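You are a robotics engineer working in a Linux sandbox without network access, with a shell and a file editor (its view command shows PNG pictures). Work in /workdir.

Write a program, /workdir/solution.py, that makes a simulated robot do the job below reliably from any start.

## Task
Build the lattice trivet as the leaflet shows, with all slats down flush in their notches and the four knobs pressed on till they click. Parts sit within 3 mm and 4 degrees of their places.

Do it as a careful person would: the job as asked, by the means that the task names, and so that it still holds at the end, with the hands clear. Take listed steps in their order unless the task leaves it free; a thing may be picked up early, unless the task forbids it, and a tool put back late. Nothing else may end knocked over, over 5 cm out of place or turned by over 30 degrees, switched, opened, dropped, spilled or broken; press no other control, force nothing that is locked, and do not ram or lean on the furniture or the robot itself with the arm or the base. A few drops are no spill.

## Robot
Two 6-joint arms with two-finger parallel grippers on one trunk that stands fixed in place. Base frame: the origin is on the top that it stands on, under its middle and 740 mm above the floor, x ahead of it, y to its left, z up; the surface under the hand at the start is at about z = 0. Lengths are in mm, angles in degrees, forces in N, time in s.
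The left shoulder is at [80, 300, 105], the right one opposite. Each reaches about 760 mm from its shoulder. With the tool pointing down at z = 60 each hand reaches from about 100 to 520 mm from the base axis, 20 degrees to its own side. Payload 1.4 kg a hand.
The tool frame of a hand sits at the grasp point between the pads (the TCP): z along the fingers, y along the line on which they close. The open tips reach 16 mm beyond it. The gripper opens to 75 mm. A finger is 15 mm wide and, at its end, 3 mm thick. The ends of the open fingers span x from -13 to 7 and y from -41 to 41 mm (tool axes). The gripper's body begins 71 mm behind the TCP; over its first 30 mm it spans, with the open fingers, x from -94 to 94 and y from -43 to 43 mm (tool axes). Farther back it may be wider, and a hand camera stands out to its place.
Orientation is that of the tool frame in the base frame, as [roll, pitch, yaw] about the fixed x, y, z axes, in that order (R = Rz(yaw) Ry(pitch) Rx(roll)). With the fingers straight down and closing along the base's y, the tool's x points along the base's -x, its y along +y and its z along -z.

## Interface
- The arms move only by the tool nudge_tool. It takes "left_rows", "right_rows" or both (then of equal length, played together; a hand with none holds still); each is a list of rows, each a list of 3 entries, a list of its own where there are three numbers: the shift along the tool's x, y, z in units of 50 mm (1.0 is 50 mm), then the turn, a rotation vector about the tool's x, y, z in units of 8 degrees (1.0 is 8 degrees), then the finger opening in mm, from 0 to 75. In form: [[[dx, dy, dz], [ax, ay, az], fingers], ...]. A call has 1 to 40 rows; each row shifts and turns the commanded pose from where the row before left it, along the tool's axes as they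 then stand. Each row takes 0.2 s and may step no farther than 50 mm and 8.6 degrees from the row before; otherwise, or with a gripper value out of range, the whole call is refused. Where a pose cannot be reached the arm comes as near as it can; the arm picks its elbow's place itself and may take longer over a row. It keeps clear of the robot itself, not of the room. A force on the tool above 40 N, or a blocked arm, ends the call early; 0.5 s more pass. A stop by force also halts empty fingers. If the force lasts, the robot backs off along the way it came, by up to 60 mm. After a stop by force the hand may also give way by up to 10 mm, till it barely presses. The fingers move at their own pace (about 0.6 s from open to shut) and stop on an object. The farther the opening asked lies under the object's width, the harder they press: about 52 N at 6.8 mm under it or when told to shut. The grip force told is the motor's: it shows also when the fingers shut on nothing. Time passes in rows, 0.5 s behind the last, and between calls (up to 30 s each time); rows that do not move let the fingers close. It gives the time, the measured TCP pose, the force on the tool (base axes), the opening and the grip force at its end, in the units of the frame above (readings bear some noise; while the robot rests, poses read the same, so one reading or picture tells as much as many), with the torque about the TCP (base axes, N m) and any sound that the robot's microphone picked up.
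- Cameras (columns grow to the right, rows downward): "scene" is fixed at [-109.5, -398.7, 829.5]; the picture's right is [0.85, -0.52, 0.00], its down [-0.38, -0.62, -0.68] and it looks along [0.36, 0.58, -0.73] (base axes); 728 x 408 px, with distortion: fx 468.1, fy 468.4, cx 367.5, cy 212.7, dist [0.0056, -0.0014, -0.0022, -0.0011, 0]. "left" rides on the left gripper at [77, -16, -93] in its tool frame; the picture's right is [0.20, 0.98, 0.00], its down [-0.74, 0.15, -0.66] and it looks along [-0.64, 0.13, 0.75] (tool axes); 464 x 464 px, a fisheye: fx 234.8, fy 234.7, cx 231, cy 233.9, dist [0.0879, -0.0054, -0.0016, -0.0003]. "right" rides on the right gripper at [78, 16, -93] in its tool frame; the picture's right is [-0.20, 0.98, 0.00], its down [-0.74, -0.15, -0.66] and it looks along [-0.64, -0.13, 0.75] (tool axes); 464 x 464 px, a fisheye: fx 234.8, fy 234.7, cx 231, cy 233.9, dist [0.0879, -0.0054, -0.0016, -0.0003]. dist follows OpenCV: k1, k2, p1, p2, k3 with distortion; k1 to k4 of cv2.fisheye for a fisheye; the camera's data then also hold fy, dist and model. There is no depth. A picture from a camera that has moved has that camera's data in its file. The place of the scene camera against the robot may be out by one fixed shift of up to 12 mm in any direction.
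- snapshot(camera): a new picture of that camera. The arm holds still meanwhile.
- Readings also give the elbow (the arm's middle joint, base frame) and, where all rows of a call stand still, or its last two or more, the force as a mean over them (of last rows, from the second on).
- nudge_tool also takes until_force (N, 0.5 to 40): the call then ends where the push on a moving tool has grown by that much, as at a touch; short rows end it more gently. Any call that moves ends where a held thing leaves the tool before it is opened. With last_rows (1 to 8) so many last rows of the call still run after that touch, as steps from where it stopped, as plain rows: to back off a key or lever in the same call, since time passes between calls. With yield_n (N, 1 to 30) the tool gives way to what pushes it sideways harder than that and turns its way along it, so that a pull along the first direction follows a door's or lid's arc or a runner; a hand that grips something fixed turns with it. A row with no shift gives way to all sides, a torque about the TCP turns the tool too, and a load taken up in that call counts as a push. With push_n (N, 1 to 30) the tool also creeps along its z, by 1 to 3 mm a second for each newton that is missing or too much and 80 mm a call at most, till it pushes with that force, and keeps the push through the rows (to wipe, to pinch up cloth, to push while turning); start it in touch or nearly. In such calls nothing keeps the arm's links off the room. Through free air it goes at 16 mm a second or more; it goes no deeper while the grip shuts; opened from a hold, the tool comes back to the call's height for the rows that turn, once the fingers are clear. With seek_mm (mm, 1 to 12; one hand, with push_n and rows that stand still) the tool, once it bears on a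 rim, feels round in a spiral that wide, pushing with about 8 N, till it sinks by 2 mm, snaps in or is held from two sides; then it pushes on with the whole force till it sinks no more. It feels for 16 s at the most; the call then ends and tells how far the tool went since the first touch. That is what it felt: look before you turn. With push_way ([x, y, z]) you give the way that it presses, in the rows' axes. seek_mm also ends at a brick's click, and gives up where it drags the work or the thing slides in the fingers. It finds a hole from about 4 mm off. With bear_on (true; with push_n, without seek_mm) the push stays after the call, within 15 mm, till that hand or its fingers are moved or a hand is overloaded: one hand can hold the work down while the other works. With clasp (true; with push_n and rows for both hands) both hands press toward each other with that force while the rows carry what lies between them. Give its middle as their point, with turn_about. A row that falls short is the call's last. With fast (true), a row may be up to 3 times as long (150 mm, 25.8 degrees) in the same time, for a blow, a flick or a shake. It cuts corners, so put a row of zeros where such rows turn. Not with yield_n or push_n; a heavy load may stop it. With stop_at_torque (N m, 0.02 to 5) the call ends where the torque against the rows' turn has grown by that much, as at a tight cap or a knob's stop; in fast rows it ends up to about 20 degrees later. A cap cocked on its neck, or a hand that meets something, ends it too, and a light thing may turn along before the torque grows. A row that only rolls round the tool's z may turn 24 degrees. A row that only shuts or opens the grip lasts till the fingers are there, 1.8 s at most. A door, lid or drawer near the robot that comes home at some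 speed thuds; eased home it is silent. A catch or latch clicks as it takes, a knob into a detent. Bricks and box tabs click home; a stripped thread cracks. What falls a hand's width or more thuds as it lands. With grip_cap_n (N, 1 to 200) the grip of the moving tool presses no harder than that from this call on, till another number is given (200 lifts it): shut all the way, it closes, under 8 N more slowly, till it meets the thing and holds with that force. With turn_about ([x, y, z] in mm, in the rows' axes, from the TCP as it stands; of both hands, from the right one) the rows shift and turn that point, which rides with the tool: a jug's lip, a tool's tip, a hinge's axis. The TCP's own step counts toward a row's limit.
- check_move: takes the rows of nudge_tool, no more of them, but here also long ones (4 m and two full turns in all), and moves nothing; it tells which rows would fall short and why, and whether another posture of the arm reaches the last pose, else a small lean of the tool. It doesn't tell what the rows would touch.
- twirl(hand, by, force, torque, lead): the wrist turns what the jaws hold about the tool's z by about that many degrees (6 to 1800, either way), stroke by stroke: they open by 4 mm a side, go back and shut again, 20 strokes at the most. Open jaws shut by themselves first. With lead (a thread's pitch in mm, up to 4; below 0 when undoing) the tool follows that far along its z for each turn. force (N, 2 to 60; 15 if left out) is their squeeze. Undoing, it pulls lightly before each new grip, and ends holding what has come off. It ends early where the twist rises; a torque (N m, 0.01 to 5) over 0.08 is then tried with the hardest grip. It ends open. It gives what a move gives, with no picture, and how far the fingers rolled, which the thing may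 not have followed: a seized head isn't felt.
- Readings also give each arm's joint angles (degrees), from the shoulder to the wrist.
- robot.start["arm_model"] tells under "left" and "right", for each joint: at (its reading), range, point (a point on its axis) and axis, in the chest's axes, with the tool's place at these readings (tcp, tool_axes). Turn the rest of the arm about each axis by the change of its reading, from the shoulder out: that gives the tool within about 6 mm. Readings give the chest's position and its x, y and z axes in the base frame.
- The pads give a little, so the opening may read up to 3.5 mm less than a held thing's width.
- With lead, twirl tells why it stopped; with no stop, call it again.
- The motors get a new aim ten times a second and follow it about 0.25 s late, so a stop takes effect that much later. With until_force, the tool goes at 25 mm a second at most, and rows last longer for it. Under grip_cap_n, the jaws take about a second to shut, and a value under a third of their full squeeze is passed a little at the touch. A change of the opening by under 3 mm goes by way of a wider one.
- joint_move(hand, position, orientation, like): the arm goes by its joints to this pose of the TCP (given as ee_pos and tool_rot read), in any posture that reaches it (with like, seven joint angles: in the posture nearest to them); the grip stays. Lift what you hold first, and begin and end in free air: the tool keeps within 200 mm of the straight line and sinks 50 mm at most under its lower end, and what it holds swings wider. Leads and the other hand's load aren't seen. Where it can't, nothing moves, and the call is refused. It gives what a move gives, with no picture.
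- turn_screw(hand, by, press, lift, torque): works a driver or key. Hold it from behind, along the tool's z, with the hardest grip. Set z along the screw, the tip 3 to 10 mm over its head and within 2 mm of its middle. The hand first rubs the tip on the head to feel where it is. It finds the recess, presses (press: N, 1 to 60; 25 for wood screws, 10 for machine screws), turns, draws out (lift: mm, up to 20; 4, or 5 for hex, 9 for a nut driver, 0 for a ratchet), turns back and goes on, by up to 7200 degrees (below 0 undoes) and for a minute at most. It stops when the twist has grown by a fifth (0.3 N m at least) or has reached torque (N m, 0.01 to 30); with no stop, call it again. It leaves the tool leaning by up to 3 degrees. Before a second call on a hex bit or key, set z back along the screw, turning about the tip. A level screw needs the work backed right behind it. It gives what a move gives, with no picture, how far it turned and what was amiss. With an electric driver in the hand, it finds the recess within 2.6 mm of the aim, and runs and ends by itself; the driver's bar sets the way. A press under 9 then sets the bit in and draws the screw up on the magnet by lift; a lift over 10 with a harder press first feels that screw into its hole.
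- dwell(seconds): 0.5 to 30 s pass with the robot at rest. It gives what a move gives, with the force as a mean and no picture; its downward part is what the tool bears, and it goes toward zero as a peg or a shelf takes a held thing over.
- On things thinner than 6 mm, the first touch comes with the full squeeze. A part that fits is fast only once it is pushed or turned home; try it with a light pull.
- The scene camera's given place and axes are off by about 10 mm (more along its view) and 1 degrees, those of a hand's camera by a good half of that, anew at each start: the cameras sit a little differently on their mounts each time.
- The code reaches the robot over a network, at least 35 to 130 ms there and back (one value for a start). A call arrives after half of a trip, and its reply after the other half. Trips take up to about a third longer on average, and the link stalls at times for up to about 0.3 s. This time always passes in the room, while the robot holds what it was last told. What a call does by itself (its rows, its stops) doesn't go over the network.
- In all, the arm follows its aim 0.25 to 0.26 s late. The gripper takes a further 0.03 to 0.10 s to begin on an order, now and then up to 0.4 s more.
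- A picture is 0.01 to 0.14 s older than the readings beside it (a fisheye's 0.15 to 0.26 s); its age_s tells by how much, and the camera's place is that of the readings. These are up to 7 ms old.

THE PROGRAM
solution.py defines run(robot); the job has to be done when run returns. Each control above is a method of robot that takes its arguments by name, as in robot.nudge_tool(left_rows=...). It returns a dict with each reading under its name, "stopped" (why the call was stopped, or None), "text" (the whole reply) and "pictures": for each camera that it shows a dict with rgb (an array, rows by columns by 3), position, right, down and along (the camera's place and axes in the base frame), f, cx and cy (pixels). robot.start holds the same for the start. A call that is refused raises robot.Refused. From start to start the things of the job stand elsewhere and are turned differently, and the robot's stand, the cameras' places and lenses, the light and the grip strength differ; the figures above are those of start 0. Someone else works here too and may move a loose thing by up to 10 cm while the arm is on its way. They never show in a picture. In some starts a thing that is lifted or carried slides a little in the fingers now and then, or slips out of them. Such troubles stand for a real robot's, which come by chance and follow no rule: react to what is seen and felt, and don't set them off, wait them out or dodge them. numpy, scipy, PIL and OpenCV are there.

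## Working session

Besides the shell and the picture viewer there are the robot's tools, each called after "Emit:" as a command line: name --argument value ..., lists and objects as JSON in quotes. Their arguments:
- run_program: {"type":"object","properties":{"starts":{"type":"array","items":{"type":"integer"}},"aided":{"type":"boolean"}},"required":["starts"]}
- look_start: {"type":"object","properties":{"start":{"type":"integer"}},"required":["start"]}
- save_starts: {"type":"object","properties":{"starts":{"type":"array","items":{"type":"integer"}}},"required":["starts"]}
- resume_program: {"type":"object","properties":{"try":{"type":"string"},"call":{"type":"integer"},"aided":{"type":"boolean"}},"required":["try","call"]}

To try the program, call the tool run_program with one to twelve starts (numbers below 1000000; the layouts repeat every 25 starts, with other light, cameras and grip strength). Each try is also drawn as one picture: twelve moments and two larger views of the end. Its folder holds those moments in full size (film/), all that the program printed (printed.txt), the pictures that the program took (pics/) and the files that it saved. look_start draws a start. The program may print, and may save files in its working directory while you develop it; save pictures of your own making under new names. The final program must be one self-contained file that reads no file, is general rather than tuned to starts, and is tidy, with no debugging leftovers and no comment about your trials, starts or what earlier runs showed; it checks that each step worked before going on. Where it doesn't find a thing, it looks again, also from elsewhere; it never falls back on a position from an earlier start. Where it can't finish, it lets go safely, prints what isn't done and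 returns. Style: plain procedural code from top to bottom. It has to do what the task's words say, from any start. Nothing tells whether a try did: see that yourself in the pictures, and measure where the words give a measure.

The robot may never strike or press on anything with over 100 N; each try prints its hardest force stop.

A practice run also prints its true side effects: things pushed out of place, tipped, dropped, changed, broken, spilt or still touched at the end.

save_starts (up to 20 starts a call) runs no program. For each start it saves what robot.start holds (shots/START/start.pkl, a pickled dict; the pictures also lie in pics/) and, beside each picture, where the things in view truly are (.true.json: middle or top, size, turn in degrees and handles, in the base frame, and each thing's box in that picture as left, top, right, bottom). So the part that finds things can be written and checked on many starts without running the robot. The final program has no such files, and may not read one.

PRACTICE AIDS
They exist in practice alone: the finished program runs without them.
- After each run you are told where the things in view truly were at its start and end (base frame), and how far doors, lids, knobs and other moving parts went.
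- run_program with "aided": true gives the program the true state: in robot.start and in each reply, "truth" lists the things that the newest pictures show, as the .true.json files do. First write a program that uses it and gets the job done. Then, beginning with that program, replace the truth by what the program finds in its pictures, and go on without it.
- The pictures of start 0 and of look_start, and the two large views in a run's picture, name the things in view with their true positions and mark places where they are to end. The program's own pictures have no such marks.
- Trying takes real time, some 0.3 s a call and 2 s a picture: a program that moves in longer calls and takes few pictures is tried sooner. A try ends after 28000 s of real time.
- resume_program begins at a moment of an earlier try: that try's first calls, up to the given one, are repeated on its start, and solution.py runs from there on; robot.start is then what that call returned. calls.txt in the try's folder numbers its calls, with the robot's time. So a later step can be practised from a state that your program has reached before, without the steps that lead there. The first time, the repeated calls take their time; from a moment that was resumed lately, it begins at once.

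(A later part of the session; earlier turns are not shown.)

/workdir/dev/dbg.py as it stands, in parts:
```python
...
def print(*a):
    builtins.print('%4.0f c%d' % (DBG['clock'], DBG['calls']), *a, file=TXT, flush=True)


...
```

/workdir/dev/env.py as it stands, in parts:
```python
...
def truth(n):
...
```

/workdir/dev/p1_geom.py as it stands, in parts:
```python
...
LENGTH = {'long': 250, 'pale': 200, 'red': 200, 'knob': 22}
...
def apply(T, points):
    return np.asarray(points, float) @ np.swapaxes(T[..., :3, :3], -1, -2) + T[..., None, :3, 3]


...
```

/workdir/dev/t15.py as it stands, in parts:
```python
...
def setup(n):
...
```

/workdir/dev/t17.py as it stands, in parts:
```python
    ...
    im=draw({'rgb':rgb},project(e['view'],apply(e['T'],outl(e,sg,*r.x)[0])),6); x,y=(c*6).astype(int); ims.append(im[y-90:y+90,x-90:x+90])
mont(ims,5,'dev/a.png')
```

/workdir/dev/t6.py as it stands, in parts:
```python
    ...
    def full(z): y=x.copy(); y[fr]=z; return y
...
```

```bash
cd /workdir; cat dev/p7_steps.py dev/p8_run.py dev/dbg.py dev/build.py
```

```text
# ---------------------------------------------------------------- looking round

def snapshot(cell, arm):
    return make_view(cell['robot'].snapshot(camera=arm['name'])['pictures'][arm['name']], arm)


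def without_load(view, load):
    """The view with the held part blanked out."""
    half = LENGTH[load['kind']] / 2 + 2
    side = max(SLAT_WIDTH / 2, half * (load['kind'] == 'knob')) + 1
    corners = grid(np.linspace(-half, half, 26), [-side, side], [-1, SLAT_HEIGHT + 2])
    pixels = project(view, apply(inv(view['arm']['camera']) @ load['pose'], corners)).round().astype(np.int32)
    mask = view['open'].copy()
    for first in range(0, len(pixels) - 4, 4):
        cv2.fillConvexPoly(mask, cv2.convexHull(pixels[first:first + 8]), 0)
    return dict(view, open=mask, classes=view['classes'] * mask[..., None])


def look(cell, arm):
    """A new picture from a hand, which also goes onto the map."""
    view = snapshot(cell, arm)
    add_to_map(cell, without_load(view, arm['load']) if arm['load'] else view)
    return view


def tour(cell, arm):
    """Pictures from all round an arm's base."""
    stops = {'left': [(100, 0), (70, 0), (50, -80), (40, 0), (10, 0), (-20, 0), (-30, 80), (-45, 0), (-70, 0)],
             'right': [(12, 0), (35, 0), (52, -20), (70, 0), (65, 30)]}[arm['name']]
    arm['opening'], views = 75, []
    for azimuth, roll in stops:
        q, spare = solve(arm, polar_pose(arm, azimuth, 285 if roll == 0 else 260, 150, roll))
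        room = clearance(arm, q, 75, tall_boxes(cell, arm)).min()
        if spare > 0 and room > 10:
            travel(cell, arm, q)
            views.append(snapshot(cell, arm))
    return views


def get_to_know(cell, arm):
    """Finds out where an arm's camera sits and how its joints err, and maps what is round it."""
    place = arm['pose'][:3, 3]
    drawn_in = polar_pose(arm, bearing(arm, place), min(distance(arm, place), 260), max(place[2], 150), arm['q'][5])
    follow(cell, arm, swing(arm, arm['goal'], solve(arm, drawn_in)[0]))
    arm['rest'] = arm['goal']
    views = tour(cell, arm)
    arm['camera'], share = camera_on_hand(arm, views)
    if share < .6:
        raise Trouble('the %s camera does not show its fingers' % arm['name'])
    for view in views:
        develop(view)
    first = cell['frame'] is None
    if first:
        for view in views:
            add_to_map(cell, view, False)
        cell['frame'] = find_frame(cell)
    angles = motor_angles(arm, arm['goal'])
    frame, count = calibrate(arm, views, cell['frame'], 20 if first else 6)
    arm['goal'] = angles + joint_errors(arm, angles)
    if count < 2:
        raise Trouble('the %s camera does not show the frame' % arm['name'])
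    if first:
        cell['frame'] = frame
        cell['leaflet'] = find_leaflet(views)[0]
        clear_map(cell)
    for view in views:
        add_to_map(cell, view, not first)
    arm['known'] = True
    list_parts(cell)


def see_frame(cell, view):
    """The frame's pose as a view shows it."""
    cover = [placed(SHAPES[kind], place) for kind, place in cell['built'] if kind != 'knob']
    outline = outline_of(FRAME, joined(cover) if cover else None)
    for rough in ([0] * 6, [4, 4, 2, 0, 0, 2], [25, 25, 3, 0, 0, 8]):
        T = inv(view['pose']) @ cell['frame']
        if any(rough):
            T = fit_colour(view, 'frame', T, rough, T)
        T, hits, share = fit_outline(view, outline, T, [4, 4, 3, 1, 1, 2], (6, 4, 3, 2, 1.5, 1.5))
        if hits > 150 and share > .55:
            T = view['pose'] @ T
            cell['frame'] = level(*T[:2, 3], yaw_of(T))
            return T
    raise Trouble('the frame is not where it was')


# ---------------------------------------------------------------- taking and putting down

def raised(T, height):
    return pose([0, 0, height]) @ T


def go_over(cell, arm, T, grip):
    """Travels to the carrying height over a part's pose T."""
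    q = solve(arm, raised(T, carry_height(cell) - T[2, 3]) @ grip)[0]
    travel(cell, arm, q, straight(arm, q, T @ grip))


def move(cell, arm, T, pace=8, free=True):
    return follow(cell, arm, straight(arm, arm['goal'], T, pace), free)


def between_pads(kind, T, planned):
    """A part's pose in the tool's axes, as far as the pads allow it; a picture doesn't tell how a knob is turned."""
    middle = pose([0, 0, KNOB_RADIUS if kind == 'knob' else SLAT_HEIGHT / 2])
    change = gap(T @ middle, planned @ middle) * [1, 0, 1, 0, kind != 'knob', 0]
    held = pose(turn=change[3:]) @ planned @ middle
    held[:3, 3] = (planned @ middle)[:3, 3] + change[:3]
    return held @ inv(middle)


def take(cell, plan, view):
    """Closes in on the part under the hand and lifts it."""
    arm, kind, grip, T = plan['arm'], plan['part']['kind'], plan['grip'], plan['pose']
    T = measure(view, kind, T, [5, 3, 0, 0, 0, 2 * (kind != 'knob')], [3, 3, 2, .5, .5, 1])
    if T is None:
        cell['duds'].append(plan['pose'])
        raise Trouble('what looked like a %s part is none' % kind)
    arm['opening'] = GAPE[kind] + 12
    move(cell, arm, raised(T, 24) @ grip)
    closer = measure(look(cell, arm), kind, T, [3, 2, 0, 0, 0, kind != 'knob'], [2, 2, 2, .5, .5, 1])
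    if closer is None:
        raise Trouble('the part has gone')
    set_fingers(cell, arm, GAPE[kind])
    move(cell, arm, closer @ grip, 5)
    set_fingers(cell, arm, 0)
    if not -4.5 < arm['width'] - (2 * KNOB_RADIUS if kind == 'knob' else SLAT_WIDTH) < 1.5:
        raise Trouble('the fingers closed to %.1f mm' % arm['width'])
    arm['load'] = {'kind': kind, 'planned': inv(grip), 'pose': between_pads(kind, inv(arm['pose']) @ closer, inv(grip))}
    cell['parts'] = [part for part in cell['parts'] if part is not plan['part']]
    cell['map'][footprint(closer, LENGTH[kind] / 2 + 6, 14)] = np.eye(len(COLOURS))[CHANNEL['table']]
    move(cell, arm, raised(closer, carry_height(cell)) @ grip)


def put_down(cell, arm, spot):
    kind, grip = arm['load']['kind'], inv(arm['load']['pose'])
    T = holds(cell, arm, kind, spot, grip[None], low_boxes(cell, cell['parts'], 1))[1][0]
    go_over(cell, arm, T, grip)
    move(cell, arm, raised(T, -2) @ grip, 6, False)
    let_go(cell, arm)
    look(cell, arm)
    list_parts(cell)


def let_go(cell, arm):
    """Opens the fingers and rises clear of everything."""
    set_fingers(cell, arm, GAPE[arm['load']['kind']] if arm['load'] else max(arm['opening'], 28))
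    arm['load'] = None
    T = tool_pose(arm, arm['goal'])
    move(cell, arm, raised(T, max(carry_height(cell) + 19 - T[2, 3], 0)))
    set_fingers(cell, arm, 75)


def fetch(cell, kind, place):
    """Gets a part of this kind into the left hand, held so that it can go to its place."""
    view = None
    for _ in range(12):
        plan = plan_fetch(cell, kind, place)
        if plan is None:
            raise Trouble('no %s part is within reach' % kind)
        arm = plan['arm']
        other = cell['right' if arm['name'] == 'left' else 'left']
        if other['known'] and abs(other['goal'] - other['rest']).max() > 3:
            travel(cell, other, other['rest'])
        if not arm['known']:
            get_to_know(cell, arm)
            continue
        way = gap(raised(plan['pose'], carry_height(cell)) @ plan['grip'], arm['pose'])
        if view is None or view['arm'] is not arm or norm(way[:3]) > 25 or norm(way[3:]) > 16:
            arm['opening'] = 75
            go_over(cell, arm, plan['pose'], plan['grip'])
            view = look(cell, arm)
            list_parts(cell)
            continue
        take(cell, plan, view)
        if plan['spot'] is None:
            return
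        put_down(cell, arm, plan['spot'])
        view = None
    raise Trouble('no %s part could be taken' % kind)


# ---------------------------------------------------------------- fitting

def see_load(view, arm):
    """Notes how the part sits in the fingers."""
    load, kind = arm['load'], arm['load']['kind']
    tool = view['pose'] @ inv(arm['camera'])
    expected = tool @ between_pads(kind, load['pose'], load['planned'])
    T = measure(view, kind, expected, [0] * 6, [2, .7, 2, .4, 1.5, .6] if kind != 'knob' else [1.5, 1.5, 1.5, .01, .01, .01])
    if T is None:
        raise Trouble('the part is not in the fingers as it should be')
    load['pose'] = inv(tool) @ T
    return T


def see_both(cell, arm, place):
    """The held part's place in the frame, and how far off that the part is, in the place's axes."""
    view = look(cell, arm)
    held = see_load(view, arm)
    target = see_frame(cell, without_load(view, arm['load'])) @ place
    return target, gap(inv(target) @ held)


def bring(cell, arm, target, height, how):
    """Moves the held part to a height over its place."""
    T = target @ pose([0, 0, height]) @ inv(arm['load']['pose'])
    if how == 'run up':
        return run_up(cell, arm, solve(arm, T, arm['goal'])[0])
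    return move(cell, arm, T, 3, how == 'free')


def fit_part(cell, kind, place):
    arm = cell['left']
    grip = inv(arm['load']['pose'])
    T = holds(cell, arm, kind, cell['frame'] @ place, grip[None], low_boxes(cell, [], 1, False))[1][0]
    place = inv(cell['frame']) @ T
    go_over(cell, arm, T, grip)
    anchor(cell, arm)
    target, miss = see_both(cell, arm, place)
    rim = PIN_HEIGHT if kind == 'knob' else SLAT_HEIGHT
    for _ in range(20):
        across = abs(miss[1]) + np.radians(abs(miss[5])) * LENGTH[kind] / 2 * (kind != 'knob')
        height = miss[2] + np.radians(abs(miss[4])) * LENGTH[kind] / 2 * (kind != 'knob')
        if height < 4 and (kind != 'long' or abs(miss[0]) < .7):
            break
        if height < rim - 3:
            bring(cell, arm, target, 12 if kind != 'knob' else 3, 'touch')
            bring(cell, arm, target, -3 if kind != 'knob' else -20, 'touch')
        elif rim + 2.5 < miss[2] < rim + 8 and across < .8 and abs(miss[0]) < (.8 if kind == 'knob' else 1.5):
            bring(cell, arm, target, rim - 9, 'touch')
            if (inv(target) @ arm['pose'] @ arm['load']['pose'])[2, 3] < rim - 4:
                bring(cell, arm, target, -3 if kind != 'knob' else -20, 'touch')
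        else:
            if miss[2] < rim + 2:
                bring(cell, arm, target, rim + 6, 'touch')
            bring(cell, arm, target, rim + 5, 'run up')
        target, miss = see_both(cell, arm, place)
    else:
        raise Trouble('the %s part does not go in' % kind)
    let_go(cell, arm)
    cell['built'].append((kind, np.round(place)))
    view = look(cell, arm)
    target = see_frame(cell, view) @ place
    T = measure(view, kind, target, [0] * 6, [2, 1, 2, 1, 1, 1])
    print('  SEATED', None if T is None else gap(inv(target) @ T))
# ---------------------------------------------------------------- the job

JOBS = ([('long', level(0, y, 0, SEAT_HEIGHT)) for y in LONG_SLOTS]
        + [('pale', level(x, 0, 90, SEAT_HEIGHT)) for x in SHORT_SLOTS[::2]]
        + [('red', level(x, 0, 90, SEAT_HEIGHT)) for x in SHORT_SLOTS[1::2]]
        + [('knob', level(x, y, 0, RAIL_HEIGHT)) for x, y in PINS])


def set_up(robot):
    cell = {'robot': robot, 'frame': None, 'parts': [], 'built': [], 'duds': [],
            'left': make_arm(robot.start, 'left'), 'right': make_arm(robot.start, 'right')}
    clear_map(cell)
    pictures = robot.start['pictures']
    cell['leaflet'] = find_leaflet([make_view(picture, cell.get(name)) for name, picture in pictures.items()])[0]
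    get_to_know(cell, cell['left'])
    return cell


def run(robot):
    cell = set_up(robot)
    for kind, place in JOBS:
        fetch(cell, kind, place)
        fit_part(cell, kind, place)


# ================================================================ practice only
import pickle, traceback, time, copy, builtins
np.set_printoptions(precision=2, suppress=True, linewidth=200)
LOG, DBG = [], {'clock': 0, 'n': 0, 'calls': 0, 'cell': None, 'pics': 0}
TXT = open('log.txt', 'w')


def print(*a):
    builtins.print('%4.0f c%d' % (DBG['clock'], DBG['calls']), *a, file=TXT, flush=True)


def note(tag, **kw):
    LOG.append((tag, copy.deepcopy(kw)))


def save_log():
    pickle.dump(LOG, open('log.pkl', 'wb'))


def slim(view):
    return {k: view[k] for k in ('pose', 'dist', 'model', 'f', 'fy', 'cx', 'cy', 'opening', 'id', 'read q') if k in view}


def state(cell):
    return {k: v for k, v in cell.items() if k not in ('robot', 'map', 'weight')}


class Spy:
    def __init__(self, robot):
        self.robot, self.start, self.Refused = robot, robot.start, robot.Refused

    def __getattr__(self, name):
        def call(**kw):
            DBG['calls'] += 1
            r = getattr(self.robot, name)(**kw)
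            DBG['clock'] = r.get('clock', DBG['clock'])
            DBG['last'] = r
            if name == 'snapshot':
                p = r['pictures'][kw['camera']]
                p['id'] = DBG['pics'] = DBG['calls']
                cv2.imwrite('v%04d.png' % p['id'], p['rgb'][..., ::-1])
                if r.get('truth'): note('truth', id=p['id'], things=r['truth'])
            if name == 'check_move' and 'short' in r['text']: print('   check:', r['text'][-200:])
            if r.get('stopped'): print('   STOP', r['stopped'])
            extra = [l for l in r['text'].split('\n') if any(w in l.lower() for w in ('sound', 'click', 'thud', 'heard', 'short', 'left the', 'seek', 'sank'))]
            if extra and name != 'check_move': print('   TEXT', extra)
            return r
        return call


def traced(name, after):
    f = globals().get(name)
    if f is None: return

    def g(*a, **k):
        t = time.process_time()
        try:
            r = f(*a, **k)
        except Trouble as e:
            print(name, 'TROUBLE', e)
            raise
        DBG['cpu'] = time.process_time() - t
        after(r, *a, **k)
        return r
    globals()[name] = g


def place_text(T):
    return '(%.0f,%.0f,%.0f)' % (*T[:2, 3], yaw_of(T))


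def grip_text(g):
    return 'x%d/l%d' % (round((g @ [-2.5, 0, 9, 1])[0]), round(gap(inv(DOWN) @ g)[4]))


def _follow(r, cell, arm, path, free=True):
    print('   move', len(path), 'z%.0f' % tool_pose(arm, arm['goal'])[2, 3], 'miss', gap(arm['pose'], tool_pose(arm, arm['goal'])), 'F', r[arm['name'] + '_contact_force'], 'w', arm['width'])
    note('move', id=DBG['calls'], arm=arm['name'], path=np.array(path), q=arm['q'], lag=arm['lag'], free=free)


def _fit(r, view, outline, T, spread, reaches=None):
    if 'id' in view:
        pts = outline(inv(r[0])[:3, 3])[0]
        note('fit', view=slim(view), T0=T, T=r[0], hits=r[1], share=r[2], pts=pts.astype(np.float16))
        print('      fit v%d n%d hits %d share %.2f' % (view['id'], len(pts), r[1], r[2]), gap(inv(T) @ r[0]))


def _state(r, cell, *a, **k):
    DBG['cell'] = cell
    note('state', id=DBG['calls'], cell=state(cell), map=(cell['map'] * 255).astype(np.uint8) if DBG.get('maps') else None)


def _list(r, cell):
    DBG['cell'] = cell
    print('   parts', ' '.join('%s%s%.2f' % (p['kind'][0], place_text(p['pose']), p['match']) for p in cell['parts']), 'cpu %.1f' % DBG['cpu'])
    im = (cell['map'] @ np.array([[60, 90, 60], [255, 255, 255], [0, 255, 255], [0, 128, 255], [255, 0, 0], [0, 0, 255]], np.float32)).astype(np.uint8)
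    for p in cell['parts']:
        a, b = [tuple(int(v) for v in np.round((x[:2] - MAP[0, 0, :2]) / CELL)[::-1]) for x in p['spine'][[0, -1]]]
        cv2.line(im, a, b, (255, 0, 255), 1)
    cv2.imwrite('m%04d.png' % DBG['calls'], im[::-1, ::-1])


traced('follow', _follow)
traced('fit_outline', _fit)
traced('list_parts', _list)
traced('get_to_know', lambda r, cell, arm: (print('KNOWN', arm['name'], arm['errors'], 'cam', gap(arm['camera'], arm['given camera']), 'frame', place_text(cell['frame']), 'leaflet', place_text(cell['leaflet'])), _state(r, cell)))
traced('plan_fetch', lambda p, cell, kind, place: print('PLAN', kind, p and (p['arm']['name'], place_text(p['pose']), grip_text(p['grip']), 'cost %.0f' % p['cost'], p['spot'] is not None and place_text(p['spot'])), 'cpu %.1f' % DBG['cpu']))
traced('take', lambda r, cell, plan, view: (print('TAKEN', plan['arm']['width'], gap(plan['arm']['load']['pose'], inv(plan['grip']))), _state(r, cell)))
traced('colour_share', lambda r, view, kind, T: print('      colour', kind, '%.2f seen %.2f' % r))
traced('see_both', lambda r, cell, arm, place: print('  MISS', r[1], 'frame', place_text(cell['frame']), 'load', gap(inv(arm['load']['pose']), DOWN)))
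traced('fit_part', lambda r, cell, kind, place: (print('FITTED', kind), _state(r, cell)))
traced('travel', lambda *a, **k: None)
_run = run


def run(robot):
    note('start', s=robot.start)
    try:
        (main if 'main' in globals() else _run)(Spy(robot))
    except Exception:
        print(traceback.format_exc())
    finally:
        print('END cpu %.0f' % time.process_time())
        save_log()
import sys,glob
parts=[open(f).read().strip('\n') for f in sorted(glob.glob('dev/p[0-9]_*.py'))]
if len(sys.argv)>1:
    parts+=[open('dev/dbg.py').read()]+[open('dev/'+f).read() for f in sys.argv[1:]]
open('solution.py','w').write('\n\n\n'.join(parts)+'\n')
```

View /workdir/start0/pics/000_scene.png

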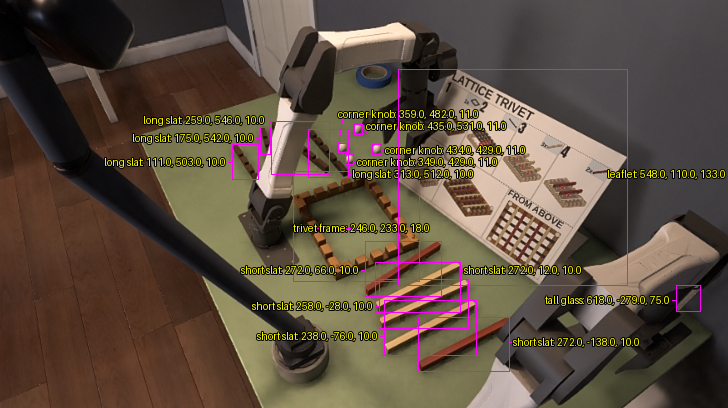

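```bash
cd /workdir; ls runs/014_start0 | head -30; grep -v "fit v\|colour" runs/014_start0/log.txt | cut -c1-170 | head -120
```

```text
calls.txt
film
film.png
log.pkl
log.txt
m0028.png
m0031.png
pics
printed.txt
solution.py
v0004.png
v0007.png
v0010.png
v0013.png
v0016.png
v0019.png
v0022.png
v0025.png
v0028.png
v0031.png
v0033.png
v0042.png
v0044.png
v0046.png
v0048.png
v0051.png
v0054.png
v0057.png
v0060.png
v0063.png
   5 c1    move 4 z150 miss [-1.06 -0.03 -2.3  -0.1   0.7  -0.1 ] F [0.7, 0.0, -0.4] w 75.0
  12 c3    move 26 z150 miss [-0.89  0.03  1.7   0.21  0.54 -0.6 ] F [0.1, -3.5, -1.0] w 75.0
  16 c6    move 8 z150 miss [-2.28  1.29 -1.   -0.09  0.35  0.3 ] F [-0.9, -1.0, -0.3] w 75.0
  23 c9    move 25 z150 miss [ 0.77  0.43 -0.7  -0.16  0.32  0.1 ] F [1.4, 0.9, 0.6] w 75.0
  28 c12    move 18 z150 miss [-0.83 -0.79  0.5  -0.13  0.15 -0.1 ] F [-0.1, 0.3, 0.0] w 75.0
  32 c15    move 8 z150 miss [ 1.93 -1.29 -0.2  -0.66  0.29 -0.1 ] F [2.8, 1.0, 2.0] w 75.0
  36 c18    move 8 z150 miss [ 0.69 -1.12 -3.3  -0.22  1.15 -0.29] F [3.1, -0.9, 1.7] w 75.0
  41 c21    move 18 z150 miss [-0.77 -1.1   0.6  -0.51  0.17 -0.  ] F [1.6, 0.2, 0.1] w 75.0
  48 c24    move 24 z150 miss [-2.23 -0.47 -0.3  -0.21  0.35 -0.3 ] F [-0.1, 0.7, 0.2] w 75.0
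  52 c27    move 7 z150 miss [-1.97 -0.89  2.2  -0.45  0.37 -0.5 ] F [0.6, 0.0, 1.1] w 75.0
  52 c28    parts l(175,540,75)0.77 l(110,500,90)0.76 l(258,538,100)0.73 l(310,505,90)0.70 p(270,2,0)0.70 p(255,-38,175)0.61 p(235,-90,178)0.59 r(270,58,5)1.00 r(268,-152
  52 c28 KNOWN left [-0.11  0.12 -0.39 -0.12 -2.37  3.01  0.04 -0.46  0.22] cam [-2.96  3.9  13.52 -0.58 -0.25 -0.15] frame (246,226,85) leaflet (454,88,10)
  52 c28 PLAN long ('left', '(175,540,75)', 'x-19/l0', 'cost 7', False) cpu 0.4
  85 c30    move 36 z70 miss [-0.02  0.41  1.09 -0.14  0.3   0.13] F [0.6, -0.1, 0.6] w 75.0
  85 c31    parts l(175,540,75)0.86 l(110,500,90)0.80 l(310,505,90)0.57 l(255,540,100)0.57 p(270,2,0)0.70 p(255,-38,175)0.61 p(235,-90,178)0.59 r(270,58,5)1.00 r(268,-152
  85 c31 PLAN long ('left', '(175,540,75)', 'x-19/l0', 'cost 4', False) cpu 0.2
  90 c32    move 4 z46 miss [-0.88 -0.8   2.05 -0.26  0.03 -0.15] F [0.6, -1.9, -0.4] w 40.0
  96 c35    move 5 z22 miss [-1.68  0.28  0.04 -0.22  0.19  0.25] F [-1.5, -2.3, -0.9] w 28.2
 101 c37    move 7 z72 miss [-0.64 -0.27 -0.01 -0.18  0.08  0.25] F [0.3, 0.2, 0.4] w 11.3
 101 c37 TAKEN 11.3 [ 0.05  0.    0.03  0.   -0.17  0.  ]
 112 c40    move 43 z71 miss [-2.74  1.36 -1.71 -0.18  0.58 -0.08] F [0.1, -0.6, -2.0] w 11.3
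 113 c42   MISS [-0.48 -3.95 41.36 -0.46 -0.38 -0.07] frame (247,225,85) load [-21.26   0.24  20.21  -0.04   0.42  -0.05]
 116 c43    move 7 z53 miss [ 0.42  0.21 -2.73  0.12  0.12  0.02] F [-0.5, 0.4, -1.2] w 11.3
 116 c44   MISS [-0.93  0.51 22.39  0.06  0.28  0.1 ] frame (246,225,85) load [-21.26   0.28  20.09  -0.08   0.36  -0.07]
 120 c45    move 7 z53 miss [-1.18  0.87 -2.17 -0.01  0.06  0.  ] F [-0.5, 1.1, -1.1] w 11.3
 120 c46   MISS [-0.75 -1.1  22.78 -0.09 -0.1   0.02] frame (246,225,85) load [-21.29   0.3   20.16  -0.12   0.48  -0.08]
 123 c47    move 7 z53 miss [ 0.26 -1.1  -0.39  0.11  0.08 -0.18] F [-1.1, 0.5, -1.0] w 11.3
 123 c48   MISS [ 1.31 -0.02 24.41 -0.07  0.21 -0.21] frame (247,225,85) load [-21.3    0.29  20.17  -0.08   0.35  -0.14]
 126 c49    move 5 z39 miss [-0.78 -0.66 -0.89  0.07 -0.23 -0.02] F [-0.5, 0.7, -0.5] w 11.3
 129 c50    move 5 z25 miss [-0.51 -0.31  3.23  0.07 -0.24 -0.02] F [0.7, -0.8, 3.2] w 11.3
 129 c51   MISS [ 0.81 -0.4   0.32  0.16  0.36 -0.01] frame (247,225,85) load [-21.29   0.27  20.1   -0.06   0.09  -0.26]
 132 c52    move 5 z40 miss [-0.75 -0.55 -0.61 -0.04 -0.04 -0.01] F [-1.6, 0.5, -1.3] w 11.3
 135 c53    move 5 z25 miss [-0.08  1.1   3.15  0.21 -0.39  0.08] F [-1.5, -2.1, 3.8] w 11.3
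 135 c54   MISS [-1.15 -0.24  0.4   0.37  0.44  0.03] frame (247,225,85) load [-21.28   0.28  20.05   0.    -0.    -0.29]
 138 c55    move 5 z39 miss [-0.62  0.94 -2.27 -0.02  0.15 -0.05] F [0.1, -0.4, -0.7] w 11.3
 140 c56    move 5 z24 miss [-0.06  2.34  3.67  0.43 -0.23 -0.06] F [-1.7, -0.9, 2.7] w 11.3
 140 c57   MISS [-2.85  0.1   0.18  0.15  0.24 -0.04] frame (247,225,85) load [-21.33   0.25  20.24  -0.07   0.15  -0.28]
 144 c58    move 6 z40 miss [-0.46  1.6  -0.95  0.25 -0.05  0.07] F [-2.3, 1.3, -2.2] w 11.3
 146 c59    move 5 z25 miss [-0.23  0.98  3.46  0.23 -0.15 -0.04] F [0.5, -0.3, 3.9] w 11.3
 146 c60   MISS [-1.97 -0.25  0.18  0.08  0.56  0.09] frame (246,224,85) load [-21.33   0.25  20.17  -0.    -0.11  -0.34]
 150 c61    move 6 z40 miss [-0.16  0.71 -1.57 -0.01  0.16  0.1 ] F [1.2, 0.6, -0.9] w 11.3
 152 c62    move 5 z25 miss [-0.03  2.31  3.26  0.52 -0.33  0.09] F [-0.4, 1.1, 1.6] w 11.3
 152 c63   MISS [-1.84  0.1   0.19  0.35  0.29 -0.03] frame (246,225,85) load [-21.37   0.25  20.28  -0.06   0.09  -0.32]
 156 c64    move 5 z40 miss [ 0.22  2.46 -1.22  0.4  -0.18  0.28] F [0.5, -0.9, 0.6] w 11.3
 158 c65    move 5 z25 miss [ 0.15  1.54  3.11  0.28 -0.27  0.17] F [-0.9, 1.5, 4.8] w 11.3
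 158 c66   MISS [-1.81 -0.17  0.13  0.21  0.61  0.1 ] frame (247,224,85) load [-21.33   0.26  20.2   -0.04  -0.18  -0.36]
 161 c67    move 5 z39 miss [-0.85  0.82 -1.98 -0.07  0.04  0.21] F [-0.2, -0.5, -1.7] w 11.3
 164 c68    move 5 z24 miss [-0.02  2.13  3.35  0.59 -0.26  0.1 ] F [-0.2, -0.2, 4.4] w 11.3
 164 c69   MISS [-1.79  0.09  0.19  0.31  0.27 -0.03] frame (246,225,85) load [-21.34   0.25  20.27  -0.06   0.14  -0.34]
 167 c70    move 6 z39 miss [-0.52  1.24 -1.53  0.26 -0.22 -0.03] F [-0.7, -0.1, -1.1] w 11.3
 169 c71    move 5 z24 miss [-0.25  1.9   3.28  0.23 -0.42  0.06] F [-0.6, -0.7, 5.2] w 11.3
 169 c72   MISS [-1.82 -0.24  0.12  0.33  0.49  0.02] frame (246,225,85) load [-21.34   0.25  20.21  -0.04  -0.08  -0.37]
 173 c73    move 5 z39 miss [-0.55  0.89 -2.15  0.01 -0.01  0.03] F [-0.3, -0.5, -0.7] w 11.3
 175 c74    move 5 z24 miss [-0.3   2.49  3.28  0.43 -0.57  0.02] F [0.3, -1.1, 5.0] w 11.3
 175 c75   MISS [-2.32 -0.08  0.13  0.48  0.49 -0.02] frame (246,225,85) load [-21.36   0.27  20.22  -0.03  -0.1   -0.37]
 178 c76    move 5 z39 miss [-0.29  1.3  -1.65  0.32  0.01 -0.1 ] F [0.6, -0.2, -0.7] w 11.3
 181 c77    move 5 z24 miss [ 0.14  1.78  3.34  0.51 -0.12 -0.01] F [-1.2, 1.0, 5.0] w 11.3
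 181 c78   MISS [-2.03 -0.29 -0.02  0.1   0.57 -0.01] frame (246,225,85) load [-21.37   0.24  20.32  -0.03  -0.17  -0.4 ]
 184 c79    move 6 z39 miss [-0.19  1.29 -1.5   0.28  0.   -0.  ] F [0.3, -0.1, 0.3] w 11.3
 186 c80    move 5 z24 miss [-0.16  1.76  3.4   0.46 -0.13 -0.01] F [-0.4, -0.9, 3.8] w 11.3
 186 c81   MISS [-2.09 -0.16  0.03  0.18  0.56 -0.01] frame (246,225,85) load [-21.36   0.25  20.27  -0.05  -0.19  -0.41]
 190 c82    move 6 z40 miss [-0.5   1.42 -2.35  0.26 -0.08 -0.01] F [-0.2, 0.8, -1.8] w 11.3
 192 c83    move 5 z25 miss [-0.16  2.03  2.91  0.51 -0.43 -0.12] F [1.7, -0.3, 4.3] w 11.3
 192 c84   MISS [-2.18 -0.23  0.06  0.28  0.55 -0.02] frame (246,225,85) load [-21.35   0.25  20.26  -0.03  -0.2   -0.42]
 196 c85    move 5 z39 miss [-0.38  1.62 -1.75  0.21 -0.37  0.08] F [-1.2, 0.6, -0.3] w 11.3
 198 c86    move 5 z24 miss [ 0.05  1.92  3.38  0.56 -0.02  0.09] F [-0.6, -0.1, 5.7] w 11.3
 198 c87   MISS [-1.82 -0.16  0.26  0.01  0.31  0.01] frame (246,225,85) load [-21.28   0.26  20.16  -0.05   0.03  -0.4 ]
 202 c88    move 6 z39 miss [-0.06  1.85 -2.46  0.31 -0.03  0.11] F [0.6, -0.4, -1.1] w 11.3
 204 c89    move 5 z24 miss [-0.12  2.03  3.24  0.27 -0.33  0.1 ] F [-1.8, -0.1, 5.2] w 11.3
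 204 c90   MISS [-2.06 -0.21  0.42  0.33  0.23  0.03] frame (246,225,85) load [-21.26   0.27  20.07  -0.04   0.09  -0.39]
 207 c91    move 5 z39 miss [-0.74  1.26 -2.35  0.18 -0.54 -0.08] F [0.2, 1.2, -0.9] w 11.3
 210 c92    move 5 z24 miss [-0.28  1.83  3.69  0.2  -0.35  0.03] F [-0.8, 0.0, 5.6] w 11.3
 210 c93   MISS [-2.   -0.26  0.38  0.32  0.19  0.  ] frame (246,225,85) load [-21.27   0.27  20.11  -0.01   0.13  -0.38]
 213 c94    move 6 z39 miss [-0.07  1.42 -2.06  0.45  0.23 -0.17] F [1.1, -0.6, -0.8] w 11.3
 215 c95    move 5 z24 miss [-0.2   2.28  3.14  0.16 -0.33  0.01] F [-1.8, 0.6, 4.3] w 11.3
 215 c96   MISS [-1.98 -0.32  0.37  0.38  0.27 -0.04] frame (246,225,85) load [-21.28   0.27  20.12  -0.01   0.06  -0.39]
 219 c97    move 5 z39 miss [-0.66  0.96 -1.82  0.31  0.1  -0.12] F [1.0, 0.1, -1.5] w 11.3
 221 c98    move 5 z24 miss [-0.59  1.63  3.57  0.26 -0.3  -0.03] F [-0.7, 1.5, 5.6] w 11.3
 221 c99   MISS [-1.93 -0.34  0.24  0.23  0.34 -0.03] frame (246,225,85) load [-21.31   0.26  20.18  -0.03  -0.03  -0.41]
 221 c99 fit_part TROUBLE the long part does not go in
 221 c99 Traceback (most recent call last):
  File "solution.py", line 1353, in run
    (main if 'main' in globals() else _run)(Spy(robot))
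    ~~~~~~~~~~~~~~~~~~~~~~~~~~~~~~~~~~~~~~~^^^^^^^^^^^^
  File "solution.py", line 1230, in run
    fit_part(cell, kind, place)
    ~~~~~~~~^^^^^^^^^^^^^^^^^^^
  File "solution.py", line 1292, in g
    r = f(*a, **k)
  File "solution.py", line 1199, in fit_part
    raise Trouble('the %s part does not go in' % kind)
<run_path>.Trouble: the long part does not go in

 221 c99 END cpu 48
```

```bash
cd /workdir; cat dev/env.py dev/ed.py dev/t15.py; python3 dev/build.py; time python3 dev/t15.py 1 4 20 2>&1 | cut -c1-200
```

```text
import sys,glob,json,pickle,time; sys.path.insert(0,'dev')
for f in sorted(glob.glob('dev/p[0-9]_*.py')): exec(compile(open(f).read(),f,'exec'),globals())
from mont import mont
np.set_printoptions(precision=2, suppress=True, linewidth=200)
def draw(view,uv,scale=2,col=(0,255,255),im=None):
    if im is None: im=cv2.resize(np.ascontiguousarray(view['rgb'][...,::-1]).astype(np.uint8),None,fx=scale,fy=scale,interpolation=cv2.INTER_CUBIC)
    for u,v in np.reshape(uv,(-1,2)):
        x,y=int(round((u+.5)*scale-.5)),int(round((v+.5)*scale-.5))
        if 0<=x<im.shape[1] and 0<=y<im.shape[0]: im[y,x]=col; im[y,min(x+1,im.shape[1]-1)]=col
    return im
def truth(n):
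    th={}
    for k in (n%25,n%25+25):
        for f in glob.glob('shots/%d/pics/*.true.json'%k):
            for t in json.load(open(f))['things']: th[(t['name'],tuple(t['centre']))]=t
    for d in glob.glob('runs/011_start*'):
        if int(d.split('start')[1])%25==n%25:
            for tag,e in pickle.load(open(d+'/log.pkl','rb'))[:9]:
                for t in (e.get('truth') or []): th[(t['name'],tuple(t['centre']))]=t
    return list(th.values())
def sub(f,*pairs):
    p='/workdir/dev/'+f; s=open(p).read()
    for a,b in pairs:
        assert s.count(a)>=1,(f,a); s=s.replace(a,b)
    open(p,'w').write(s)
def between(f,a,b,new):
    p='/workdir/dev/'+f; s=open(p).read(); i=s.index(a); j=s.index(b,i) if b else len(s)
    open(p,'w').write(s[:i]+new+s[j:])
# planner test on true layouts
exec(open('dev/env.py').read())
class Fake:
    Refused=KeyError
    def check_move(self,**k): return {'text':'ok'}
def follow(cell,arm,path,free=True):
    arm['goal']=arm['q']=path[-1]; arm['pose']=tool_pose(arm,path[-1]); cell['rows']+=len(path)
def setup(n):
    s=pickle.load(open('shots/%d/start.pkl'%n,'rb')); th=truth(n)
    cell={'robot':Fake(),'built':[],'left':make_arm(s,'left'),'right':make_arm(s,'right'),'rows':0}
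    P=lambda t:level(*t['centre'][:2],t['yaw'])
    cell['frame']=[P(t) for t in th if t['name']=='trivet frame'][0]
    cell['leaflet']=find_leaflet([make_view(s['pictures']['scene'])])[0]
    sh=sorted([t for t in th if t['name']=='short slat'],key=lambda t:apply(inv(cell['frame']),[t['centre']])[0,0])
    cell['parts']=[{'kind':'long' if t['name']=='long slat' else 'knob','pose':P(t),'match':np.float64(1)} for t in th if t['name'] in('long slat','corner knob')]+[{'kind':'red' if i in(0,4) else 'pale','pose':P(t),'match':np.float64(1)} for i,t in enumerate(sh)]
    return cell
def paint(cell):
    clear_map(cell); m=np.ones(MAP.shape[:2],bool)
    m&=~footprint(cell['frame'],130,105)
    for p in cell['parts']: m&=~footprint(p['pose'],LENGTH[p['kind']]/2+2,12)
    m&=~footprint(cell['leaflet']@pose([300,0,0]),300,215); m&=distance(cell['left'],MAP)>110; m&=norm(MAP[...,:2],axis=-1)>70
    m&=apply(inv(cell['frame']),MAP)[...,1]>-300
    cell['map'][...,0]=m
JOBS=[('long',level(0,y,0,8)) for y in LONG_SLOTS]+[('pale',level(x,0,90,8)) for x in SHORT_SLOTS[::2]]+[('red',level(x,0,90,8)) for x in SHORT_SLOTS[1::2]]+[('knob',level(x,y,0,28)) for x,y in PINS]
def gd(g):
    return 'x%d/l%d'%(round((g@[-2.5,0,9,1])[0]),round(gap(inv(DOWN)@g)[4]))
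def over(cell,arm,T,g):
    q,sp=solve(arm,pose([0,0,carry_height(cell)-T[2,3]])@T@g); return q
for n in [int(a) for a in sys.argv[1:]]:
    t=time.time(); cell=setup(n); L=cell['left']; out=[]
    follow(cell,L,[solve(L,polar_pose(L,20,285,150))[0]])
    for kind,place in JOBS:
        for _ in range(3):
            paint(cell); p=plan_fetch(cell,kind,place)
            if p is None: out.append(kind[0]+':NONE'); break
            a=p['arm']
            try:
                travel(cell,a,over(cell,a,p['pose'],p['grip'])); a['load']={'kind':kind,'pose':inv(p['grip'])}; a['width']=a['opening']=12
                cell['parts']=[x for x in cell['parts'] if x is not p['part']]
                T=p['spot'] if p['spot'] is not None else cell['frame']@place
                c,T=holds(cell,a,kind,T,p['grip'][None],low_boxes(cell,[],1,False))
                travel(cell,a,over(cell,a,T[0],p['grip'])); a['load']=None; a['width']=a['opening']=75
                if a is not L: travel(cell,a,a['rest'])
            except Trouble as e: out.append('!!'+str(e)); a['load']=None
            out.append(kind[0]+':'+gd(p['grip'])+'/c%d'%p['cost']+('' if p['spot'] is None else '>>'+a['name'][0].upper()))
            if p['spot'] is None: break
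            cell['parts'].append(dict(p['part'],pose=p['spot']))
        cell['built'].append((kind,place))
    print(n,'%ds'%(time.time()-t),cell['rows'],' '.join(out),flush=True)
1 36s 384 l:x-19/l0/c2 l:x-18/l-10/c8 l:x-18/l-10/c8 l:x-18/l-24/c18>>L l:x-19/l-5/c6 p:x-36/l0/c3 p:x-36/l0/c2 p:x0/l0/c10 r:x-36/l0/c1 !!there is no free way r:x-35/l-10/c7 k:x1/l-20/c24>>L k:x0/l-5
4 29s 428 l:x-19/l0/c2 l:x-18/l-10/c8 l:x-18/l-10/c8 l:x-18/l-24/c16>>L l:x-19/l-5/c5 p:x-36/l0/c3 p:x-36/l0/c2 p:x36/l0/c23 r:x-36/l0/c1 !!there is no free way r:x76/l-6/c36>>L r:x-36/l0/c10 k:x0/l-5
20 28s 481 l:x-19/l0/c3 l:x-19/l0/c3 l:x-18/l-10/c8 l:NONE p:x-36/l0/c3 p:x-36/l0/c2 p:x-36/l0/c5 r:x0/l0/c6 r:x-35/l-15/c15 k:x1/l-15/c9 k:x0/l-52/c59>>L k:x0/l0/c7 k:x1/l-40/c23>>L k:x1/l-10/c6 k:x0
real	1m35.844s
user	1m30.846s
sys	0m1.183s
```

```bash
cd /workdir; python3 - <<'E'
import pickle,json
s=pickle.load(open('shots/1/start.pkl','rb'))
print({k:(v if k not in('pictures','text') else '...') for k,v in s.items()})
print(open('shots/1/pics/000_scene.true.json').read()[:1500])
E
head -30 runs/014_start0/calls.txt | cut -c1-200; cat runs/014_start0/printed.txt | head
```

```text
{'stopped': None, 'text': '...', 'clock': 0.0, 'left_ee_pos': [167.2, 535.4, 122.2], 'left_tool_rot': [-179.7, -0.9, -179.4], 'left_contact_force': [-1.0, 1.0, 0.0], 'left_ft_torque': [0.02, 0.01, 0.01], 'left_grip_width': 75.0, 'left_finger_force': 0.1, 'left_joint angles': [-57.0, 2.4, 0.0, 103.0, 75.4, 90.6, -56.4], 'left_elbow': [72.7, 325.8, 370.1], 'right_ee_pos': [386.5, -221.0, 128.8], 'right_tool_rot': [179.7, -1.2, -179.8], 'right_contact_force': [0.7, 0.3, 0.5], 'right_ft_torque': [0.02, 0.03, -0.02], 'right_grip_width': 75.0, 'right_finger_force': 0.0, 'right_joint angles': [11.8, 25.2, 0.0, 73.0, 82.8,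 89.5, 11.6], 'right_elbow': [190.4, -274.0, 345.7], 'chest position': [0.0, 0.2, 105.1], 'chest axes': [[1.0, 0.0, 0.0], [0.0, 1.0, 0.0], [0.0, 0.0, 1.0]], 'pictures': '...', 'arm_model': {'left': {'at': [-56.99, 2.39, 0.0, 102.96, 75.37, 90.57, -56.36], 'range': [[-148.0, 173.0], [-88.0, 118.0], [0.0, 0.0], [2.0, 175.0], [-88.0, 88.0], [2.0, 178.0], [-118.0, 118.0]], 'point': [[60.0, 300.0, -40.9], [70.9, 316.8, 0.0], [70.9, 316.8, 0.0], [76.9, 326.0, 263.8], [214.3, 537.4, 256.8], [235.3, 569.8, 182.3], [213.2, 536.5, 147.5]], 'axis': [[0.0, 0.0, -1.0], [-0.8385, 0.5448, 0.0], [0.0, 0.0, 0.0], [-0.8385, 0.5448, 0.0], [-0.8385, 0.5448, 0.0], [0.5448, 0.8385, -0.0125], [0.0151, 0.0051, 0.9999]], 'slides': [False, False, False, False, False, False, False], 'tcp': [167.3, 535.4, 17.2], 'tool_axes': [[-0.9998, -0.0108, 0.0152], [-0.0109, 0.9999, -0.0049], [-0.0151, -0.0051, -0.9999]]}, 'right': {'at': [11.82, 25.24, 0.0, 73.0, 82.85, 89.47, 11.59], 'range': [[-148.0, 173.0], [-88.0, 118.0], [0.0, 0.0], [2.0, 175.0], [-88.0, 88.0], [2.0, 178.0], [-118.0, 118.0]], 'point': [[60.0, -300.0, -40.9], [79.6, -295.9, 0.0], [79.6, -295.9, 0.0], [189.7, -272.8, 238.8], [435.5, -221.4, 263.1], [472.8, -213.6, 188.4], [433.4, -221.5, 153.8]], 'axis': [[0.0, 0.0, 1.0], [-0.2048, 0.9788, 0.0], [0.0, 0.0, 0.0], [-0.2048, 0.9788, 0.0], [-0.2048, 0.9788, 0.0], [-0.9786, -0.2048, 0.019], [-0.0204, 0.0051, -0.9998]], 'slides': [False, False, False, False, False, False, False], 'tcp': [386.7, -221.0, 23.8], 'tool_axes': [[-0.9998, -0.004, 0.0204], [-0.0039, 1.0, 0.0052], [-0.0204, 0.0051, -0.9998]]}}}
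{"time_s": 0.0, "things": [{"name": "trivet frame", "centre": [322.0, 195.0, 18.0], "size": [250.0, 200.0, 36.0], "yaw": -137.0, "tilt": 0, "foot_top_z": [0.0, 36.0], "box": [344, 162, 478, 267]}, {"name": "long slat", "centre": [394.0, 498.0, 10.0], "size": [250.0, 12.0, 20.0], "yaw": -157.0, "tilt": 0, "foot_top_z": [0.0, 20.0], "box": [322, 297, 442, 354]}, {"name": "long slat", "centre": [508.0, 470.0, 10.0], "size": [250.0, 12.0, 20.0], "yaw": -126.0, "tilt": 0, "foot_top_z": [0.0, 20.0], "box": [280, 267, 367, 366]}, {"name": "long slat", "centre": [530.0, 378.0, 10.0], "size": [250.0, 12.0, 20.0], "yaw": -132.0, "tilt": 0, "foot_top_z": [0.0, 20.0], "box": [271, 237, 361, 318]}, {"name": "long slat", "centre": [600.0, 384.0, 10.0], "size": [250.0, 12.0, 20.0], "yaw": -131.0, "tilt": 0, "foot_top_z": [0.0, 20.0], "box": [236, 238, 330, 322]}, {"name": "short slat", "centre": [108.0, 6.0, 10.0], "size": [200.0, 12.0, 20.0], "yaw": -43.0, "tilt": 0, "foot_top_z": [0.0, 20.0], "box": [454, 139, 521, 179]}, {"name": "short slat", "centre": [219.0, 68.0, 10.0], "size": [200.0, 12.0, 20.0], "yaw": -48.0, "tilt": 0, "foot_top_z": [0.0, 20.0], "box": [417, 153, 480, 198]}, {"name": "short slat", "centre": [208.0, 34.0, 10.0], "size": [200.0, 12.0, 20.0], "yaw": -45.0, "tilt": 0, "foot_top_z": [0.0, 20.0], "box": [420, 145, 483, 188]}, {"name": "short slat", "centre": [170.0, -158.0, 10.0], "size": [200.0, 12.0, 20.0], "yaw": -40.0, "tilt": 0, "foot_top_z": [0.0, 20.0], "box": [
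1 4.8 s nudge_tool
2 5.0 s check_move
3 11.8 s nudge_tool
4 11.9 s snapshot
5 12.6 s check_move
6 15.6 s nudge_tool
7 15.8 s snapshot
8 16.3 s check_move
9 22.7 s nudge_tool
10 22.9 s snapshot
11 23.2 s check_move
12 28.3 s nudge_tool
13 28.4 s snapshot
14 28.9 s check_move
15 31.9 s nudge_tool
16 32.1 s snapshot
17 32.5 s check_move
18 35.6 s nudge_tool
19 35.8 s snapshot
20 36.2 s check_move
21 41.3 s nudge_tool
22 41.4 s snapshot
23 41.9 s check_move
24 48.1 s nudge_tool
25 48.3 s snapshot
26 48.7 s check_move
27 51.5 s nudge_tool
28 51.7 s snapshot
29 76.5 s check_move
30 85.3 s nudge_tool
```

```bash
cd /workdir; cat > dev/t22.py <<'E'
import sys
argv=sys.argv[1:]; sys.argv=sys.argv[:1]
exec(open('dev/t15.py').read())
import os
if os.path.exists('dev/lay.pkl'): LAY=pickle.load(open('dev/lay.pkl','rb'))
else:
    LAY={}
    for n in range(25):
        c=setup(n); s=pickle.load(open('shots/%d/start.pkl'%n,'rb'))
        LAY[n]={'frame':c['frame'],'leaflet':c['leaflet'],'parts':c['parts'],'other':[t for t in truth(n) if t['name'] not in('long slat','short slat','corner knob','trivet frame')]}
    pickle.dump(LAY,open('dev/lay.pkl','wb'))
ims=[]
for n in map(int,argv):
    L=LAY[n]; im=np.full((480,520,3),255,np.uint8)
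    px=lambda p:np.round(np.column_stack([(750-p[:,1])*.5,(830-p[:,0])*.5])).astype(np.int32)
    def rect(T,a,b,col,x0=0): cv2.polylines(im,[px(apply(T,[[x0-a,-b,0],[x0+a,-b,0],[x0+a,b,0],[x0-a,b,0]]))],True,col,1)
    rect(L['frame'],125,100,(0,128,255)); rect(L['leaflet'],67,210,(0,0,0),67)
    for p in L['parts']: rect(p['pose'],LENGTH[p['kind']]/2,6 if p['kind']!='knob' else 11,{'long':(255,0,0),'pale':(0,200,200),'red':(0,0,255),'knob':(90,90,90)}[p['kind']])
    for r in (40,300,450,550,650): cv2.circle(im,tuple(int(v) for v in px(np.array([[60,300,0]]))[0]),r//2,(200,200,200),1)
    cv2.circle(im,tuple(int(v) for v in px(np.array([[0,0,0]]))[0]),25,(0,0,0),1)
    cv2.putText(im,str(n),(5,20),0,.7,(0,0,0)); ims.append(im)
    print(n,[(t['name'],t['centre'],t['size']) for t in L['other']][:5])
cv2.imwrite('dev/a.png',np.hstack(ims))
E
time python3 dev/t22.py 1 20 4 | cut -c1-400
```

```text
1 [('art brush', [258.0, -416.0, 125.0], [225.0, 9.0, 10.0]), ('art brush', [261.0, -429.0, 126.0], [225.0, 9.0, 10.0])]
20 [('art brush', [258.0, -416.0, 125.0], [225.0, 9.0, 10.0]), ('art brush', [261.0, -429.0, 126.0], [225.0, 9.0, 10.0])]
4 [('art brush', [258.0, -416.0, 125.0], [225.0, 9.0, 10.0]), ('art brush', [261.0, -429.0, 126.0], [225.0, 9.0, 10.0])]
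real	0m16.259s
user	0m13.363s
sys	0m2.636s
```

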